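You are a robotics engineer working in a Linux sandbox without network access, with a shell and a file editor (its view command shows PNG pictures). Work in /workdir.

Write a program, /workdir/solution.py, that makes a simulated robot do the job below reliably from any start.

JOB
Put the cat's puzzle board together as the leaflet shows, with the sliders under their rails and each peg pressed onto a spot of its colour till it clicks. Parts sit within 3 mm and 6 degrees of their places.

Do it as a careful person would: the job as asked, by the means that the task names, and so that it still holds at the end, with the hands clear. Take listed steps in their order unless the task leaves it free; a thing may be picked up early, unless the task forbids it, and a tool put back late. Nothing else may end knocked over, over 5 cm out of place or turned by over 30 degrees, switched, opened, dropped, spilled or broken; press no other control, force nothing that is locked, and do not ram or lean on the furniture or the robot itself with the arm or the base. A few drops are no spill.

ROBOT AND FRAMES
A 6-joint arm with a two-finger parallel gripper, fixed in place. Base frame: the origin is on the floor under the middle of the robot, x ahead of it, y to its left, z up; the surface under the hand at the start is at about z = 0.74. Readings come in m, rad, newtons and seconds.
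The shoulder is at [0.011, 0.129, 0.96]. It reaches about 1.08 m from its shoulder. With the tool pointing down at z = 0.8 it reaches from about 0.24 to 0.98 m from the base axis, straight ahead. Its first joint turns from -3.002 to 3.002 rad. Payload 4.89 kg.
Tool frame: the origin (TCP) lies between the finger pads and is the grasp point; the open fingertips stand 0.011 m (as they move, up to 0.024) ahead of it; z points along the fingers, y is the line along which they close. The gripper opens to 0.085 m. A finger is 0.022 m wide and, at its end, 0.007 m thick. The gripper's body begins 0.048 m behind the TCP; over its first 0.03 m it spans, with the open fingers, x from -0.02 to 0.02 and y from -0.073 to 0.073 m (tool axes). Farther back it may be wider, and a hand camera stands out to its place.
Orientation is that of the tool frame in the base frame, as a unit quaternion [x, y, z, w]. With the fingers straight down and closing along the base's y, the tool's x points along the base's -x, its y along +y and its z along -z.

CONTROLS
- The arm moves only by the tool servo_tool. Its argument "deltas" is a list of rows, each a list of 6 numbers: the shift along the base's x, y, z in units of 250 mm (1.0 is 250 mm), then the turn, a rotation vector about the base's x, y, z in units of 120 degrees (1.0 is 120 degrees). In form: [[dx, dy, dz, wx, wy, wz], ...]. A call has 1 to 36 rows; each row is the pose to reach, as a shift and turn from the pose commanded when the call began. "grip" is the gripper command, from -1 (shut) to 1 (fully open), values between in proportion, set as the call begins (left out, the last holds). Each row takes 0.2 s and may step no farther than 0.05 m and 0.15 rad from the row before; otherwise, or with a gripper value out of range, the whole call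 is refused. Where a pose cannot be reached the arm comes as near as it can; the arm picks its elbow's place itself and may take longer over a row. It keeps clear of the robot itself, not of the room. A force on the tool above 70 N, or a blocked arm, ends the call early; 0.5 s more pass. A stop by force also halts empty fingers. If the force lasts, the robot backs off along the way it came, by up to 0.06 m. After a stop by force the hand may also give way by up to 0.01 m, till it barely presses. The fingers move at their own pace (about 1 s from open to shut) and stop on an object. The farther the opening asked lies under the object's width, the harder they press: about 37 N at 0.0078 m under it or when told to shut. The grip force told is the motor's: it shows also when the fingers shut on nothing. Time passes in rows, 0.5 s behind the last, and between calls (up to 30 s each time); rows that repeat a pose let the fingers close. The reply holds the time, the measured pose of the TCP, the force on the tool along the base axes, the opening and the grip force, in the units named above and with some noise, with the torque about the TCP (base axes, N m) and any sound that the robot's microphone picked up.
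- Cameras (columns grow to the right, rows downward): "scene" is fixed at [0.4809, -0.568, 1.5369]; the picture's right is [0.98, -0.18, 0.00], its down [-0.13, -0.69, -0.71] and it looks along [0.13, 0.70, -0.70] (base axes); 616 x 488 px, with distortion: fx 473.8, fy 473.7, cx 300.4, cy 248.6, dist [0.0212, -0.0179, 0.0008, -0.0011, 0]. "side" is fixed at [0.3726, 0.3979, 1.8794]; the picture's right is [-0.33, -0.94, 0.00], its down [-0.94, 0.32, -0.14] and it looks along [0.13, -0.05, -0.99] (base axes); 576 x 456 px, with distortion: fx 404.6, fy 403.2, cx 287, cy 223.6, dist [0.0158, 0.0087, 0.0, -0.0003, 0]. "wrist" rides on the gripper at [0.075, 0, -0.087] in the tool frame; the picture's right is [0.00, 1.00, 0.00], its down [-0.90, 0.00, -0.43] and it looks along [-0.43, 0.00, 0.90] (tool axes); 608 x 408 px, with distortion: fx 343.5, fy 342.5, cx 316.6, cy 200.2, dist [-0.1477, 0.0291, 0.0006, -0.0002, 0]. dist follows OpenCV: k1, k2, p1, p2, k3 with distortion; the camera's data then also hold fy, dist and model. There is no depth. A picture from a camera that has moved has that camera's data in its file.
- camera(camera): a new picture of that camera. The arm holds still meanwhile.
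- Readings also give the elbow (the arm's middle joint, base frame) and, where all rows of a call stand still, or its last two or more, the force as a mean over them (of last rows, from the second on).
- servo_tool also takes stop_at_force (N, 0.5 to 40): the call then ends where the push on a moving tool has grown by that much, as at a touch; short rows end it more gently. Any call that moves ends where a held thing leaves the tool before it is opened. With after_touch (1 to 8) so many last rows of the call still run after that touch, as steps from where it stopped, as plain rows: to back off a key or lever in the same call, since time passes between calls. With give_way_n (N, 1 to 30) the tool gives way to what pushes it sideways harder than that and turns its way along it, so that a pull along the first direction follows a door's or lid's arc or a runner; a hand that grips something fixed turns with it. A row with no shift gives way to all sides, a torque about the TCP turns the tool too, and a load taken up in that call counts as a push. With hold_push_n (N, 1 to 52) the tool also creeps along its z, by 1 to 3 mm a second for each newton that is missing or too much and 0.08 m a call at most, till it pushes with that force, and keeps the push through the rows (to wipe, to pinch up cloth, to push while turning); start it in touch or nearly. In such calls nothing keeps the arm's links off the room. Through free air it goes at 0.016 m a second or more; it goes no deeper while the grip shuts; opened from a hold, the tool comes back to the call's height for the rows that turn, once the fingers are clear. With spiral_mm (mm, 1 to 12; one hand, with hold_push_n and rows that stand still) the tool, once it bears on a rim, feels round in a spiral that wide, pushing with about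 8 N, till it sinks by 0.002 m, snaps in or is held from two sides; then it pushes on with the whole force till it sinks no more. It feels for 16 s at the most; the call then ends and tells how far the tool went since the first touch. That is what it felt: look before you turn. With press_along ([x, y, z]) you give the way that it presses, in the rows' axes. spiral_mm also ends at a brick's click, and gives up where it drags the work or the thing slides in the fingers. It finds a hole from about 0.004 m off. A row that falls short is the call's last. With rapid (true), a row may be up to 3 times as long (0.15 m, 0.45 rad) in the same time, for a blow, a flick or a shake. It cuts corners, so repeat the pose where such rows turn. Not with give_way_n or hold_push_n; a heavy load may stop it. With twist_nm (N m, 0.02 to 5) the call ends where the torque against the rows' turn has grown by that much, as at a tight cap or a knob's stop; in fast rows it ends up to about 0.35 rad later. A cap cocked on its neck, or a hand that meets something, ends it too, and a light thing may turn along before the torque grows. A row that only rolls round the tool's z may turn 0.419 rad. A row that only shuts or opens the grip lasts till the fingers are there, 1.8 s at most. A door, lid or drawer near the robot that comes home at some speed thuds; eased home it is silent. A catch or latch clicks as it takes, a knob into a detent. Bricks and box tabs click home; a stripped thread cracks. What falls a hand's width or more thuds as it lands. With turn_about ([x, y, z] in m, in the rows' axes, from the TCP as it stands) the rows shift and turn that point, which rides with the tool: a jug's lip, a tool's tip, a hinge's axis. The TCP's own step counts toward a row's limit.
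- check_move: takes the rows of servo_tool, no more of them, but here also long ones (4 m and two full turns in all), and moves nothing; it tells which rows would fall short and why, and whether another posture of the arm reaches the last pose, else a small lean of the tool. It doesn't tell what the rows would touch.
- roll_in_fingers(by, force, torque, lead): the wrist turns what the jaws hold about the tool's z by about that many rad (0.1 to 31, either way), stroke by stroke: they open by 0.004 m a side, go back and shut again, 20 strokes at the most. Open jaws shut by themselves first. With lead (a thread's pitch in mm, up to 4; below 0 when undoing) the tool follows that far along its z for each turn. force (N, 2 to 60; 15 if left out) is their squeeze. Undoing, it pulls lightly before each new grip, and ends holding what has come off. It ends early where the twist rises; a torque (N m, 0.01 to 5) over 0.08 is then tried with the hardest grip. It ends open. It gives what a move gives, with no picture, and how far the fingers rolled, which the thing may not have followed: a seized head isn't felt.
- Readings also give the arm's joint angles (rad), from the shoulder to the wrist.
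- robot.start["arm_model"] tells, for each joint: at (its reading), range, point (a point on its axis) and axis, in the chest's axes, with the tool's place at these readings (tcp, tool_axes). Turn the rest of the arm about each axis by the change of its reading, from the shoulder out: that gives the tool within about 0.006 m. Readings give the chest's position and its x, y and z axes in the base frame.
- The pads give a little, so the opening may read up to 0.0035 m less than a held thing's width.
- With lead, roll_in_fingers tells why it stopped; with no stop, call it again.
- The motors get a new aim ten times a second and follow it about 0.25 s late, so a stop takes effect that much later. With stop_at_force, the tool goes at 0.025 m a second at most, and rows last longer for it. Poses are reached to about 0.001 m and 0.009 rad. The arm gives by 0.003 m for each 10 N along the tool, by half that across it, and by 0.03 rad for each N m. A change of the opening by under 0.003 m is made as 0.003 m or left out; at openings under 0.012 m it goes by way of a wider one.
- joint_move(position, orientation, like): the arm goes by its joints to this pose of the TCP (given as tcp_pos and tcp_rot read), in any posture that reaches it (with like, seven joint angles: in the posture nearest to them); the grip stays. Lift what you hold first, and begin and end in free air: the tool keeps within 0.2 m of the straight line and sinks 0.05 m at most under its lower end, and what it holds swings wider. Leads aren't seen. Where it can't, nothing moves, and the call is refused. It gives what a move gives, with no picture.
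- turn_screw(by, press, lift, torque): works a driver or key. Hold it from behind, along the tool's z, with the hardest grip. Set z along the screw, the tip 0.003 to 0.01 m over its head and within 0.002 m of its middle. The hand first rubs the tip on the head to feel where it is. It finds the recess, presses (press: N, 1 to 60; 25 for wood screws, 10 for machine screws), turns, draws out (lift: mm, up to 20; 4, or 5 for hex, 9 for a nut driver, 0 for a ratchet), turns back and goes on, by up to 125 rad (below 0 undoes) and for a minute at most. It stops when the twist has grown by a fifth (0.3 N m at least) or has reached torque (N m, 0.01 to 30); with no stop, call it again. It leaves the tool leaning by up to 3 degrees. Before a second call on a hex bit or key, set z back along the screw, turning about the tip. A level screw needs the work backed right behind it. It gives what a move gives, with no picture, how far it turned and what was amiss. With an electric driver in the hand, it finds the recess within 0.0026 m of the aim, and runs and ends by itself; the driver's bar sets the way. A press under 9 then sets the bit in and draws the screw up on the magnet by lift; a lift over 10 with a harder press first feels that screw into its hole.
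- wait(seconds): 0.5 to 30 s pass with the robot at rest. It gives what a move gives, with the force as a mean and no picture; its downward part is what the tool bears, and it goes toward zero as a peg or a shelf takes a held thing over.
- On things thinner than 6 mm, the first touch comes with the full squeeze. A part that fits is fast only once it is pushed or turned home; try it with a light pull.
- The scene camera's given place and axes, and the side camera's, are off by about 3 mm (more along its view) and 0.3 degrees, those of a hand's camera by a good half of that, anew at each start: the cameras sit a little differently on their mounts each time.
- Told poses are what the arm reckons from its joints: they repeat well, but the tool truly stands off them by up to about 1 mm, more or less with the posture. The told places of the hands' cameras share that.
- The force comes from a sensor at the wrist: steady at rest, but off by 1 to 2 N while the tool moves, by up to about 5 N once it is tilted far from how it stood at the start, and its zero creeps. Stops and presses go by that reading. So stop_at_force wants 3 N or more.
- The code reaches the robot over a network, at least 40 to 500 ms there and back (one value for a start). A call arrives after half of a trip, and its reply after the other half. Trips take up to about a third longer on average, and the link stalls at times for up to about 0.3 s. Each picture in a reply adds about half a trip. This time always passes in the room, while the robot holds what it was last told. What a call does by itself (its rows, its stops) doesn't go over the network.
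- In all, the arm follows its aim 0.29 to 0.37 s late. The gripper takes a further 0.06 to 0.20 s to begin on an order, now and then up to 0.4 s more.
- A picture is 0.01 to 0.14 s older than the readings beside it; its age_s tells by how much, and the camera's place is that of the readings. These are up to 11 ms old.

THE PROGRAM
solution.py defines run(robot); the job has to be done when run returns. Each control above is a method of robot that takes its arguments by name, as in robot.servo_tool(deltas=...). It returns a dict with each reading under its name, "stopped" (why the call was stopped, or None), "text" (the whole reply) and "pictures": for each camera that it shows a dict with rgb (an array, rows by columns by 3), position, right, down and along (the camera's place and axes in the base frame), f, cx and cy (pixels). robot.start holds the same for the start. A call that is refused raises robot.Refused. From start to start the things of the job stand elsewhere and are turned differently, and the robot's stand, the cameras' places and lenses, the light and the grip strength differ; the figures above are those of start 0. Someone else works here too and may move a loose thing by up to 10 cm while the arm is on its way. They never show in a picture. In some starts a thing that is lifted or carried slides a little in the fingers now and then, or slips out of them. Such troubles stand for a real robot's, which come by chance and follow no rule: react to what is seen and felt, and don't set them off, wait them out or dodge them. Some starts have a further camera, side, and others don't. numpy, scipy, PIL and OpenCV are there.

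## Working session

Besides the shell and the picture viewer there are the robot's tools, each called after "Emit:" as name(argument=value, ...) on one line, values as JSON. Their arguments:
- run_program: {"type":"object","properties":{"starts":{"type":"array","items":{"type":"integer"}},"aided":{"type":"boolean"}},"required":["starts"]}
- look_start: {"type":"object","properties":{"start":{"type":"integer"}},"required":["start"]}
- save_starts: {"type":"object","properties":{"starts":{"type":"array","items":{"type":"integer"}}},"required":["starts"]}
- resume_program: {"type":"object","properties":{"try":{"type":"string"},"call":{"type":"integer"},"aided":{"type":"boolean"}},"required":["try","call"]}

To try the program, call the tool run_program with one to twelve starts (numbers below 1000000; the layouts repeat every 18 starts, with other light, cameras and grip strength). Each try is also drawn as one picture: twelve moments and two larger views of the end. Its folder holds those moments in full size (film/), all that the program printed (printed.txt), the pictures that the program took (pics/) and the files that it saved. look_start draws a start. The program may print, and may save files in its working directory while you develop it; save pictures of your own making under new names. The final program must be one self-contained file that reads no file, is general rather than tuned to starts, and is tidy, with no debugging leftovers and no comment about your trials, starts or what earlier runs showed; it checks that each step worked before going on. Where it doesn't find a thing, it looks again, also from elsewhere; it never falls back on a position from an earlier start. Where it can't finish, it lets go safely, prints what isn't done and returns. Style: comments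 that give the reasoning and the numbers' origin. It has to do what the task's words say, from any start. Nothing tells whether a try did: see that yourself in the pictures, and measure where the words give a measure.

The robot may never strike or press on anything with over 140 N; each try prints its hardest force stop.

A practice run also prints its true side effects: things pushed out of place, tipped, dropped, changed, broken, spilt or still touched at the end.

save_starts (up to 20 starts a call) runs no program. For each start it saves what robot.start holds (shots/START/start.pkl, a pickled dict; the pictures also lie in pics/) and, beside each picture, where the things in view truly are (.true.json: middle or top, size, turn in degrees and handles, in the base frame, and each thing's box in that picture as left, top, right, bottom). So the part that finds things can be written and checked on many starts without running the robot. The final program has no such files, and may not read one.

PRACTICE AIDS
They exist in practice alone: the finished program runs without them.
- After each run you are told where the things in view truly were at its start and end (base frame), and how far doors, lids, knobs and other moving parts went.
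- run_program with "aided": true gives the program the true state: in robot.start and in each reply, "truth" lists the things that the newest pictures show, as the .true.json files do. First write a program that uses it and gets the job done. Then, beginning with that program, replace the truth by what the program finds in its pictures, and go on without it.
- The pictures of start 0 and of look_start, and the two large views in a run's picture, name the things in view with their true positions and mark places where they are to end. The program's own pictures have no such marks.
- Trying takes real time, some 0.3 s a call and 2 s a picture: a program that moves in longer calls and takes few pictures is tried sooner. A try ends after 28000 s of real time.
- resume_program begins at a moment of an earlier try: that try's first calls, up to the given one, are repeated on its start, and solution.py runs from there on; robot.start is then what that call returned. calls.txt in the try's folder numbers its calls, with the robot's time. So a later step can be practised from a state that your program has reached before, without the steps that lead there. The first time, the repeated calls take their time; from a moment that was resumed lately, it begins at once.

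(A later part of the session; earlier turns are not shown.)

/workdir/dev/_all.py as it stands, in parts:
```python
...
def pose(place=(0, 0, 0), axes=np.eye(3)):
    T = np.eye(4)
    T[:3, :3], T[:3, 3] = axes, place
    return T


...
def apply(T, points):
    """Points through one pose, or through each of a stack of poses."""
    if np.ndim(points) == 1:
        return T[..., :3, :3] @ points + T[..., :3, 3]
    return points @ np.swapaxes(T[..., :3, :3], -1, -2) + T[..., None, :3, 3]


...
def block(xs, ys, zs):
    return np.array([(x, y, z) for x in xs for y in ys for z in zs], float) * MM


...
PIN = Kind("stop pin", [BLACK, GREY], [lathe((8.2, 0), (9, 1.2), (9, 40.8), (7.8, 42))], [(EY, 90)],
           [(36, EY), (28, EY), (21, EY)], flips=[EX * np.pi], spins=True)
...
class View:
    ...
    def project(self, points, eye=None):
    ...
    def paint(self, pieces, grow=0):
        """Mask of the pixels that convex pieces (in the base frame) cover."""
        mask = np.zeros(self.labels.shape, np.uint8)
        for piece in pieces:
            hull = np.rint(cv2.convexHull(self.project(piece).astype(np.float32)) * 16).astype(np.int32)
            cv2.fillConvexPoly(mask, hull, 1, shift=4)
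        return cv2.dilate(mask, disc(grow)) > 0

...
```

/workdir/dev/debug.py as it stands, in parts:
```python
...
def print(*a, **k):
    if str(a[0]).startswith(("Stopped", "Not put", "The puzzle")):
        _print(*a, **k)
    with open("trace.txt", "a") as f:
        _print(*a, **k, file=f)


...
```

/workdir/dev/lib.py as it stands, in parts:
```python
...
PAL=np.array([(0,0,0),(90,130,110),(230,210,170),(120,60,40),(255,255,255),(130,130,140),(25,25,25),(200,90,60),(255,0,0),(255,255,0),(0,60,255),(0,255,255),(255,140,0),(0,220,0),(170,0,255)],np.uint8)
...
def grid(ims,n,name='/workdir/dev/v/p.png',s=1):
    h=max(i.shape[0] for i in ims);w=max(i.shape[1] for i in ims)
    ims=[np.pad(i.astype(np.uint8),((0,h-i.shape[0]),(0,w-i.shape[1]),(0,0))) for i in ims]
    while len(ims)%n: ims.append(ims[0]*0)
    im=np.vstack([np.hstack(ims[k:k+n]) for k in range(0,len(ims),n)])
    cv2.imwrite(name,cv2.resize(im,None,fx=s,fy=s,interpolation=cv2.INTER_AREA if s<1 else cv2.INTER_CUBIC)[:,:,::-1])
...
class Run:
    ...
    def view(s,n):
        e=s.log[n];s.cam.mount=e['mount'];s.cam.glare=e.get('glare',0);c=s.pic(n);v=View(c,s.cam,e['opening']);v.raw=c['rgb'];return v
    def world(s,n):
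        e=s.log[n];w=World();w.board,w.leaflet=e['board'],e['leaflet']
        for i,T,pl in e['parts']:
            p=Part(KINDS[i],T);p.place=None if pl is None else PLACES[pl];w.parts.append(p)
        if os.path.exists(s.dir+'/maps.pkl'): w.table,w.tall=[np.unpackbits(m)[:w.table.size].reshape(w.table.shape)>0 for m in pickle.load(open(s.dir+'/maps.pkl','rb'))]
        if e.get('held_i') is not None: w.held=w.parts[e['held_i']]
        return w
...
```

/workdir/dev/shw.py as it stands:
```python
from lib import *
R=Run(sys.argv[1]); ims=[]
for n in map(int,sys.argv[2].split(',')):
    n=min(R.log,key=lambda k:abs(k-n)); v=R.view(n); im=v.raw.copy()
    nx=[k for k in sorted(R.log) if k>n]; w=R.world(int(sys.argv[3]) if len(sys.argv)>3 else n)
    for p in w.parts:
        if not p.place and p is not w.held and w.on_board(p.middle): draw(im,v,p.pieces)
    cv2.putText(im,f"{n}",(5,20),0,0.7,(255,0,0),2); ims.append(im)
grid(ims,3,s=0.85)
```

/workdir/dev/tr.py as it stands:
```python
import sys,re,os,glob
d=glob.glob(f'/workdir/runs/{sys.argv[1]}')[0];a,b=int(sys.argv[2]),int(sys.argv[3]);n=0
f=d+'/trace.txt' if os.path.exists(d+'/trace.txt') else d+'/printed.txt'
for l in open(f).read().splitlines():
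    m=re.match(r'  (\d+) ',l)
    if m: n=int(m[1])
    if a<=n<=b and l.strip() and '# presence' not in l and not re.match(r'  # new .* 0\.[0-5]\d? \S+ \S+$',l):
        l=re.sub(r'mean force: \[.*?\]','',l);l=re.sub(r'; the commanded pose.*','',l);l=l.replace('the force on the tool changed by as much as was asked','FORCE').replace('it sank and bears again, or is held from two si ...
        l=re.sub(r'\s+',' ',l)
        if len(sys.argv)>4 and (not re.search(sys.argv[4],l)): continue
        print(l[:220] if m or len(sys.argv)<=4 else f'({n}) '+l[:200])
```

View /workdir/dev/v/p.png

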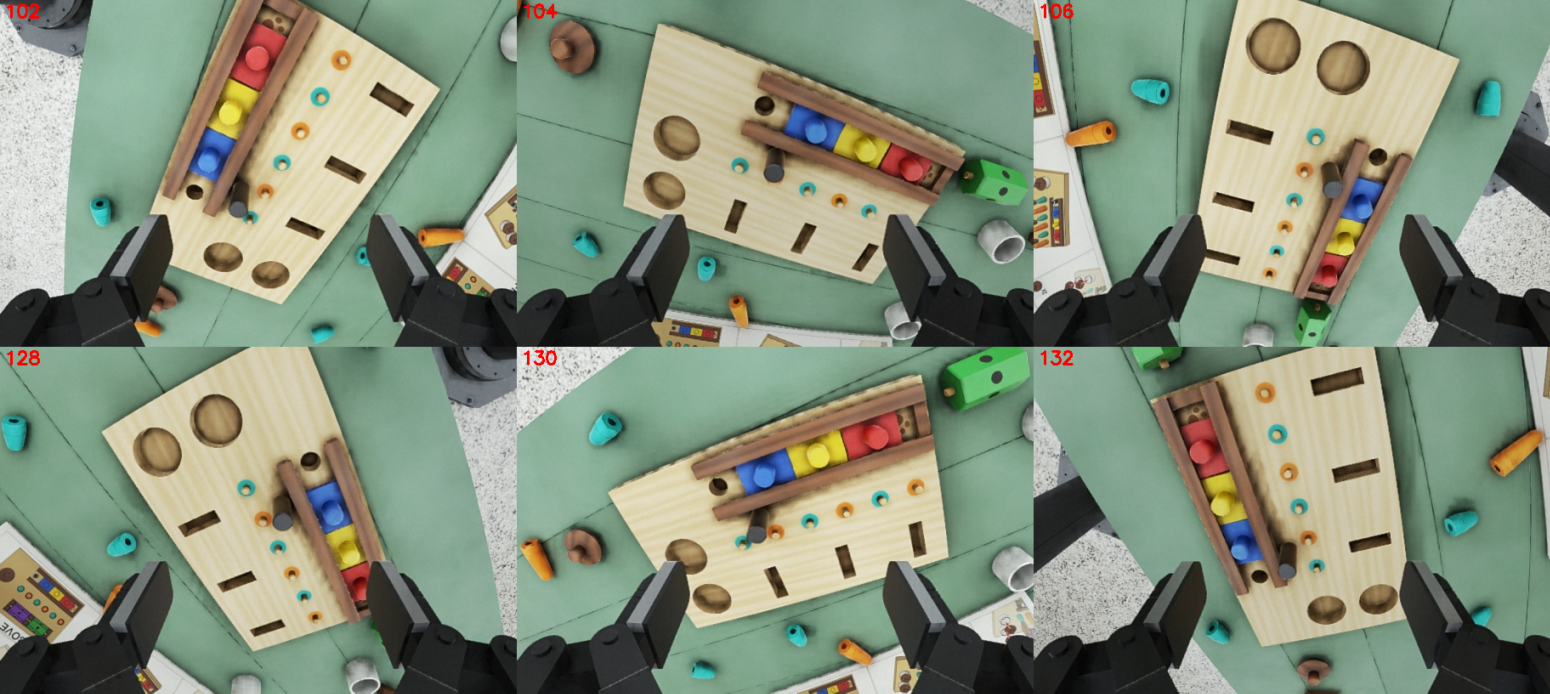

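```bash
cd /workdir/dev; cat > d1.py <<'E'
from lib import *
R=Run('045_start300'); ims=[]
ims2=[]
for n in (102,104,106,128,130,132):
    v=R.view(n); c=v.project(np.array([0.737,-0.082,0.785])).astype(int)
    sl=np.s_[max(c[1]-50,0):c[1]+50,max(c[0]-50,0):c[0]+50]
    ims.append(v.raw[sl]); ims2.append(PAL[v.labels][sl])
    logs=np.log(v.rgb+6)
    m=v.paint([apply(pose((0.737,-0.082,0.764)),p*(0.7,0.7,0.9)) for p in PIN.pieces])
    l=logs[m]; print(n,R.cam.cast,np.percentile(l[:,0]-l[:,1]-R.cam.cast[0],[10,50,90]),np.percentile(l[:,2]-l[:,1]-R.cam.cast[1],[10,50,90]),np.percentile(l.mean(1)-R.cam.cast[2],[10,50,90]))
    w=R.world(n)
    m=v.paint([apply(w.board,block((-140,40),(-46,-37),(35,)))])
    l=logs[m]; print('  rail',np.percentile(l[:,0]-l[:,1]-R.cam.cast[0],[10,50,90]),np.percentile(l[:,2]-l[:,1]-R.cam.cast[1],[10,50,90]),np.percentile(l.mean(1)-R.cam.cast[2],[10,50,90]))
grid(ims+ims2,6,s=2.5)
E
python d1.py
```

```text
102 [-0.239 -0.154  5.039] [0.204 0.413 0.459] [-0.226 -0.055  0.191] [-1.308 -1.002 -0.423]
  rail [0.496 0.544 0.573] [-0.136 -0.098 -0.035] [-0.373 -0.254 -0.163]
104 [-0.239 -0.153  4.933] [0.213 0.29  0.468] [-0.154  0.103  0.175] [-1.294 -0.682 -0.59 ]
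  rail [0.526 0.555 0.573] [-0.149 -0.121 -0.077] [-0.424 -0.299 -0.175]
106 [-0.243 -0.157  4.991] [0.2   0.407 0.502] [-0.322 -0.155  0.203] [-1.05  -0.87  -0.349]
  rail [0.472 0.5   0.523] [-0.076 -0.04   0.004] [-0.317 -0.182 -0.077]
128 [-0.241 -0.154  4.988] [0.207 0.331 0.461] [-0.244  0.026  0.193] [-1.13  -0.742 -0.424]
  rail [0.49  0.52  0.535] [-0.108 -0.071 -0.029] [-0.31  -0.218 -0.139]
130 [-0.24  -0.155  5.023] [0.218 0.413 0.458] [-0.217  0.022  0.18 ] [-1.436 -0.829 -0.533]
  rail [0.52  0.55  0.574] [-0.145 -0.11  -0.068] [-0.373 -0.268 -0.167]
132 [-0.236 -0.149  4.946] [0.193 0.451 0.527] [-0.353 -0.189  0.191] [-1.339 -1.239 -0.353]
  rail [0.5   0.53  0.556] [-0.119 -0.089 -0.047] [-0.368 -0.266 -0.154]
```

View /workdir/dev/v/p.png

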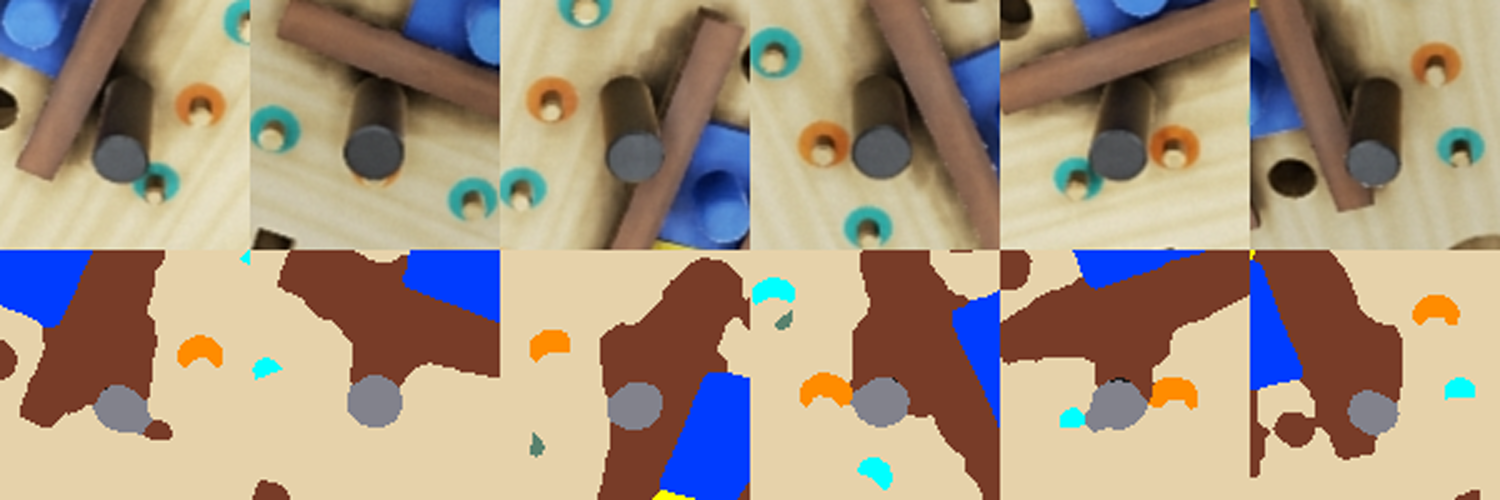

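```bash
cd /workdir/dev; python tr.py 045_start114 440 470 | cut -c1-190 | grep -v "grip: 1.0\|picture\|mouth" | head -40; echo ......; python tr.py 045_start114 535 760 '# (new|gone|lean)|==|Setback' | cut -c1-190 | head -70; python shw.py 045_start114 543,545,547,549,551,553 556
```

```text
 # pick upright d=[-0.4 1.1 0. ] r=[ 0. 0. -0.8]
 441 t=779.2 rows 1 {grip: -0.44} p=[594.6 130.8 869.7] F=[0.3, 0.9, 0.1] o=24.0/0.0 
 442 t=780.2 rows 1 p=[594.3 132.2 855.3] F=[-0.1, 0.4, 0.3] o=24.0/0.0 
 443 t=783.3 rows 12 {saf: 7} p=[594.4 132. 799.8] F=[-0.5, 1.1, 0.4] o=24.0/0.2 
 444 t=784.7 rows 1 {grip: -1.0} p=[594.4 132. 799.7] F=[-0.7, 1.1, 0.4] o=14.0/42.6 
 445 t=786.0 rows 3 p=[594.4 132.1 868.2] F=[0.2, 0.5, -0.7] o=14.0/42.7 
 446 t=789.4 rows 13 p=[803.2 179.9 923.8] F=[-0.3, 0.1, -1.1] o=14.0/43.2 
 447 t=790.9 rows 4 p=[803.4 179.5 854.5] F=[0.3, 0.0, 2.6] o=14.0/42.4 
 # TRUE held upright d=[ -0.3 0.5 -29.3] in tool [ 0.3 0.5 29.3] tilt 10 for 0
 # board d=[ 0.2 -0.2 0. ] r=[0. 0. 0.1] 0.99 144.0
 449 t=792.1 rows 1 p=[803.1 179.8 853.7] F=[0.2, -0.9, 0.6] o=14.0/43.1 
 450 t=793.4 rows 12 {saf: 5} p=[803.5 179.4 849. ] F=[0.2, 0.5, 1.2] o=14.0/42.7 row 4: FORCE
 # touch d=[ 0.1 -0.5 42.3] r=[-0. 0. 0.]
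 451 t=810.7 rows 10 {hold_push_n: 10, spiral_mm: 3} p=[799.5 176.9 847.3] F=[1.5, 5.2, 5.2] o=14.0/42.5 | went: [-0.0037, -0.0028, -0.0019]
 # pushed 40.6
Setback: the upright doesnt find its way in
 452 t=812.0 rows 5 {saf: 4} p=[798. 176.1 849.7] F=[-0.1, 1.6, 0.5] o=14.0/42.3 row 4: FORCE
 453 t=814.0 rows 6 p=[798.4 175.2 858.5] F=[1.3, 0.7, 0.1] o=14.0/43.2 
 454 t=815.1 rows 2 p=[800.4 176.4 867.2] F=[0.1, 0.7, -0.8] o=14.0/43.0 
 455 t=816.7 rows 4 p=[799.4 176.1 940.2] F=[-0.8, 0.3, -0.8] o=14.0/42.7 
 456 t=819.4 rows 10 p=[714. 108.8 941.7] F=[0.1, 0.4, 0.1] o=14.0/42.6 
 # TRUE held upright d=[ 1. 0.1 -28.5] in tool [-0.3 1. 28.5] tilt 12 for 0
 458 t=823.1 rows 14 p=[680.6 30.1 941.9] F=[0.6, 1.4, -0.1] o=14.0/42.9 
 # TRUE held upright d=[ 0.5 -0.1 -27.7] in tool [-0.4 -0.2 27.7] tilt 12 for 0
 460 t=826.6 rows 13 p=[755.9 -9.6 941.8] F=[-0.1, 0.2, 0.5] o=14.0/42.8 
 # TRUE held upright d=[ 0.1 -0.3 -27.6] in tool [ 0.3 0. 27.6] tilt 12 for 0
 # board d=[-0.3 0.1 0. ] r=[ 0. 0. -0.1] 0.98 568.0
 # judge stop pin d=[ 0. -0.2 -0.1] r=[-0. 0. -0.] 0.68 -0.11
 # judge blue slider d=[-0.7 -0. 0. ] r=[0. 0. 0.] 0.75 -0.73
 # judge yellow slider d=[ 0. -0. 0.] r=[0. 0. 0.] 0.87 0.01
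 # judge red slider d=[-0.7 -0. 0. ] r=[0. 0. 0.] 0.63 -0.71
 462 t=832.2 rows 20 p=[ 750.5 -202.1 833.1] F=[0.2, 1.3, 2.4] o=14.0/43.1 
 463 t=833.3 rows 2 p=[ 750.6 -202.1 833.1] F=[-0.1, 1.3, 6.3] o=14.0/42.4 
 464 t=834.5 rows 2 p=[ 750.3 -202.4 833.2] F=[1.1, 1.5, 14.0] o=14.0/42.5 
 465 t=835.6 rows 2 p=[ 750.7 -202.4 833.1] F=[0.3, 1.0, 19.4] o=14.0/43.1 
 466 t=836.8 rows 2 p=[ 751. -202.9 832.7] F=[2.0, -0.2, 26.3] o=14.0/43.0 
Setback: the arm doesnt get to its pose
 467 t=838.5 rows 5 p=[ 748.5 -201.3 919.2] F=[-0.2, -0.3, -0.3] o=14.0/42.7 
 468 t=839.5 rows 1 p=[ 751.1 -203. 932.6] F=[-0.2, -0.3, -0.2] o=14.0/43.0 
 469 t=844.5 rows 21 p=[738.7 114.7 941.9] F=[-0.3, 0.2, -0.3] o=14.0/42.9 
......
(540) Setback: the held thing left the tool
(553)  # new upright at [837. -56.4 718.7] tilt 58 0.62 0.98 1.0
(553) == upright t=986.3 call 553 cost 0.1 w 20 tilt 20>20 last False at [837. -56. 719.]
(555)  # gone upright at [837. -56.4 718.7] tilt 58 0.0
(555) Setback: the upright is no longer where it was
(581)  # new upright at [ 934.1 -570.1 773.8] tilt 99 0.7 0.94 1.0
(581) == upright t=1037.6 call 581 cost 0.3 w 46 tilt 40>40 last False at [ 934. -570. 774.]
(584)  # gone upright at [ 934.1 -570.1 773.8] tilt 99 0.56
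(584) Setback: the upright is no longer where it was
(610)  # new upright at [ 981.4 -577.4 764.1] tilt 92 0.62 0.96 1.0
(610) == upright t=1096.7 call 610 cost 4.3 w 14 tilt 46>50 last False at [ 981. -577. 764.]
(613)  # gone upright at [ 981.4 -577.4 764.1] tilt 92 0.31
(613) Setback: the upright is no longer where it was
(639)  # new upright at [ 866.4 -580.1 769.6] tilt 98 0.62 0.92 1.0
(639) == upright t=1157.7 call 639 cost 0.3 w 15 tilt 40>40 last False at [ 866. -580. 770.]
(641)  # gone upright at [ 866.4 -580.1 769.6] tilt 98 0.31
(641) Setback: the upright is no longer where it was
(668)  # new upright at [831.1 -63.2 759.8] tilt 92 0.65 0.96 1.0
(668) == upright t=1213.0 call 668 cost 0.0 w 16 tilt 0>0 last False at [831. -63. 760.]
(670)  # gone upright at [831.1 -63.2 759.8] tilt 92 0.0
(670) Setback: the upright is no longer where it was
(697) Setback: no upright can be found
(710)  # new upright at [857.6 -34.5 735.8] tilt 69 0.67 0.94 1.0
(710) == upright t=1296.3 call 710 cost 0.1 w 22 tilt 0>0 last False at [858. -34. 736.]
(713)  # gone upright at [857.6 -34.5 735.8] tilt 69 0.21
(713) Setback: the upright is no longer where it was
(739)  # new upright at [1166. -271.8 786.6] tilt 95 0.63 0.68 1.0
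(739) Setback: no upright can be got at
(752) Setback: no upright can be got atTraceback (most recent call last):
  File "/workdir/dev/shw.py", line 5, in <module>
    nx=[k for k in sorted(R.log) if k>n]; w=R.world(int(sys.argv[3]) if len(sys.argv)>3 else n)
                                            ~~~~~~~^^^^^^^^^^^^^^^^^^^^^^^^^^^^^^^^^^^^^^^^^^^^
  File "/workdir/dev/lib.py", line 34, in world
    e=s.log[n];w=World();w.board,w.leaflet=e['board'],e['leaflet']
      ~~~~~^^^
KeyError: 556
```

View /workdir/dev/v/p.png

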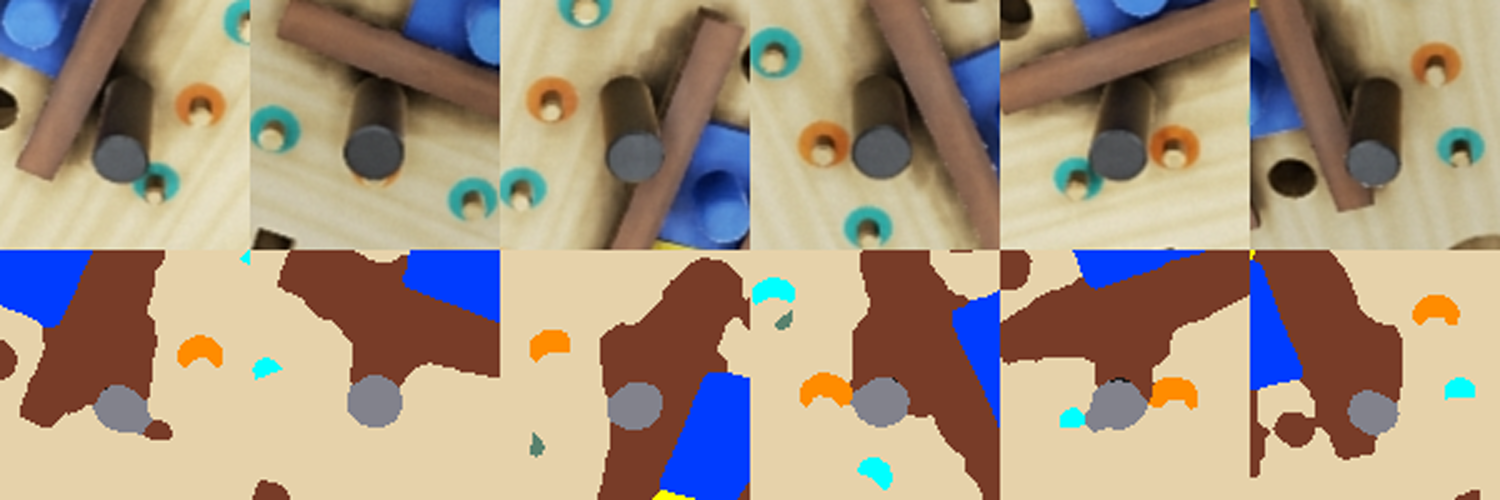

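```bash
cd /workdir/dev; python shw.py 045_start114 543,545,547,549,551,553 555
```

```text
(no output)
```

View /workdir/dev/v/p.png

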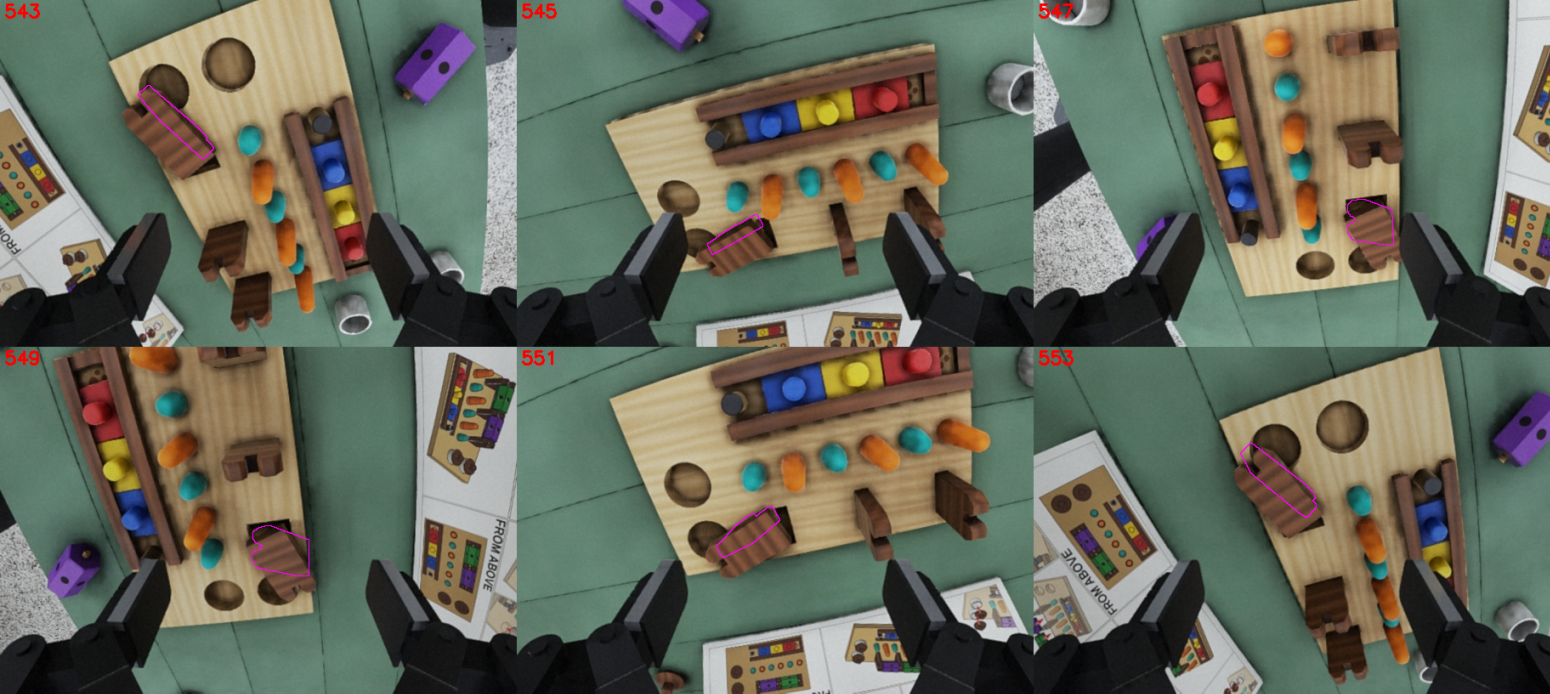

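```bash
cd /workdir/dev; python tr.py 045_start115 612 626 | cut -c1-170 | grep -v "picture\|mouth" | head -40; echo ....; python tr.py 045_start115 676 835 '# (new|gone|lean|TRUE)|==|Setback' | cut -c1-170 | head -50; python shw.py 045_start115 684,686,688,735,737,739 709
```

```text
 612 t=1095.8 rows 2 p=[914.6 131.4 862.3] F=[-6.9, -13.0, 37.2] o=15.6/35.5 
 613 t=1097.2 rows 2 p=[914.9 138.2 857.6] F=[0.1, -6.7, 40.2] o=18.0/36.0 
 614 t=1098.5 rows 2 p=[914.3 136.4 854.5] F=[4.1, -7.1, 44.3] o=18.8/35.8 
 # TRUE held upright d=[ 17.1 13.2 -32.6] in tool [-17. 12.2 33.1] tilt 23 for 1
 # board d=[-0. 0.2 0. ] r=[0. 0. 0.2] 0.94 143.0
 616 t=1099.8 rows 1 p=[914.3 137. 854.7] F=[4.4, -7.6, 44.2] o=18.8/35.5 
 617 t=1100.9 rows 12 {saf: 5} p=[914.5 137.9 854.7] F=[0.6, 1.4, 4.7] o=18.8/35.6 row 3: FORCE
 # touch d=[ 1.9 1.4 48.3] r=[ 1.2 -0.4 0.1]
 618 t=1117.9 rows 10 {hold_push_n: 10, spiral_mm: 3} p=[915.8 135.7 855.6] F=[-2.7, 1.4, 7.3] o=14.0/35.2 | went: [0.0009, -0.0005, -0.0004]
 # pushed 49.2
Setback: the upright doesnt find its way in
 619 t=1119.9 rows 6 p=[916.3 135.7 860.4] F=[0.2, -0.4, -0.6] o=14.0/36.1 
 620 t=1120.9 rows 1 p=[915.7 135. 856. ] F=[-0.1, -0.3, -0.6] o=14.0/35.9 
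 621 t=1122.2 rows 1 {grip: -0.39} p=[915.7 135.1 855.9] F=[0.2, -0.7, 0.0] o=26.0/0.0 
 622 t=1123.4 rows 2 p=[915.4 134.9 881. ] F=[0.1, -0.7, -0.2] o=26.0/0.1 
Setback: the upright is fast to the board
 623 t=1124.8 rows 3 p=[915.7 135.3 939.8] F=[-0.5, -0.6, -0.4] o=26.0/0.1 
 624 t=1127.8 rows 11 {grip: 1.0} p=[835.9 68. 942.2] F=[0.4, -0.2, 0.1] o=85.2/0.1 
 626 t=1131.7 rows 14 {grip: 1.0} p=[789.6 -3.1 942.1] F=[0.3, -0.6, 0.0] o=85.2/0.1 
....
(681) Setback: the held thing left the tool
(707)  # new upright at [719.7 8.3 843.4] tilt 80 0.65 0.96 1.0
(707) == upright t=1273.5 call 707 cost 3.5 w 14 tilt 41>40 last False at [720. 8. 843.]
(709)  # gone upright at [719.7 8.3 843.4] tilt 80 0.79
(709) Setback: the upright is no longer where it was
(722)  # new upright at [934.1 147.9 790.1] tilt 108 0.67 0.97 1.0
(722) == upright t=1304.1 call 722 cost 5.2 w 14 tilt 8>10 last False at [934. 148. 790.]
(730) Setback: row 1: the held thing left the tool
(743)  # leaning upright at [914.5 137.4 776.5] tilt 107 0.19 0.39
(743) == upright t=1341.4 call 743 cost 5.2 w 14 tilt 8>10 last False at [934. 148. 790.]
(746)  # gone upright at [934.1 147.9 790.1] tilt 108 0.33
(746) Setback: the upright is no longer where it was
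(759)  # new upright at [764.5 82.8 753.5] tilt 89 0.84 0.74 1.0
(759) == upright t=1370.9 call 759 cost 0.1 w 44 tilt 0>0 last True at [789. 478. 740.]
(762)  # gone upright at [764.5 82.8 753.5] tilt 89 0.0
(768) Setback: row 9: the held thing left the tool
(781)  # new upright at [797.7 355.2 746.9] tilt 90 0.79 0.99 1.0
(794)  # new upright at [ 923.1 -653.3 743.9] tilt 79 0.62 0.95 1.0
(794) == upright t=1439.2 call 794 cost 3.6 w 44 tilt 40>50 last False at [798. 355. 747.]
(806)  # TRUE held upright d=[-1. -0.1 -0.8] in tool [ 1.3 -0.1 -0.2] tilt 0 for 0
(809) == upright t=1470.0 call 809 cost 0.1 w 44 tilt 0>0 last True at [790. 358. 740.]
(821)  # TRUE held upright d=[ 0.3 1.5 -0.3] in tool [-1.5 -0.4 0.3] tilt 0 for 0
(832) Setback: no upright can be got at
```

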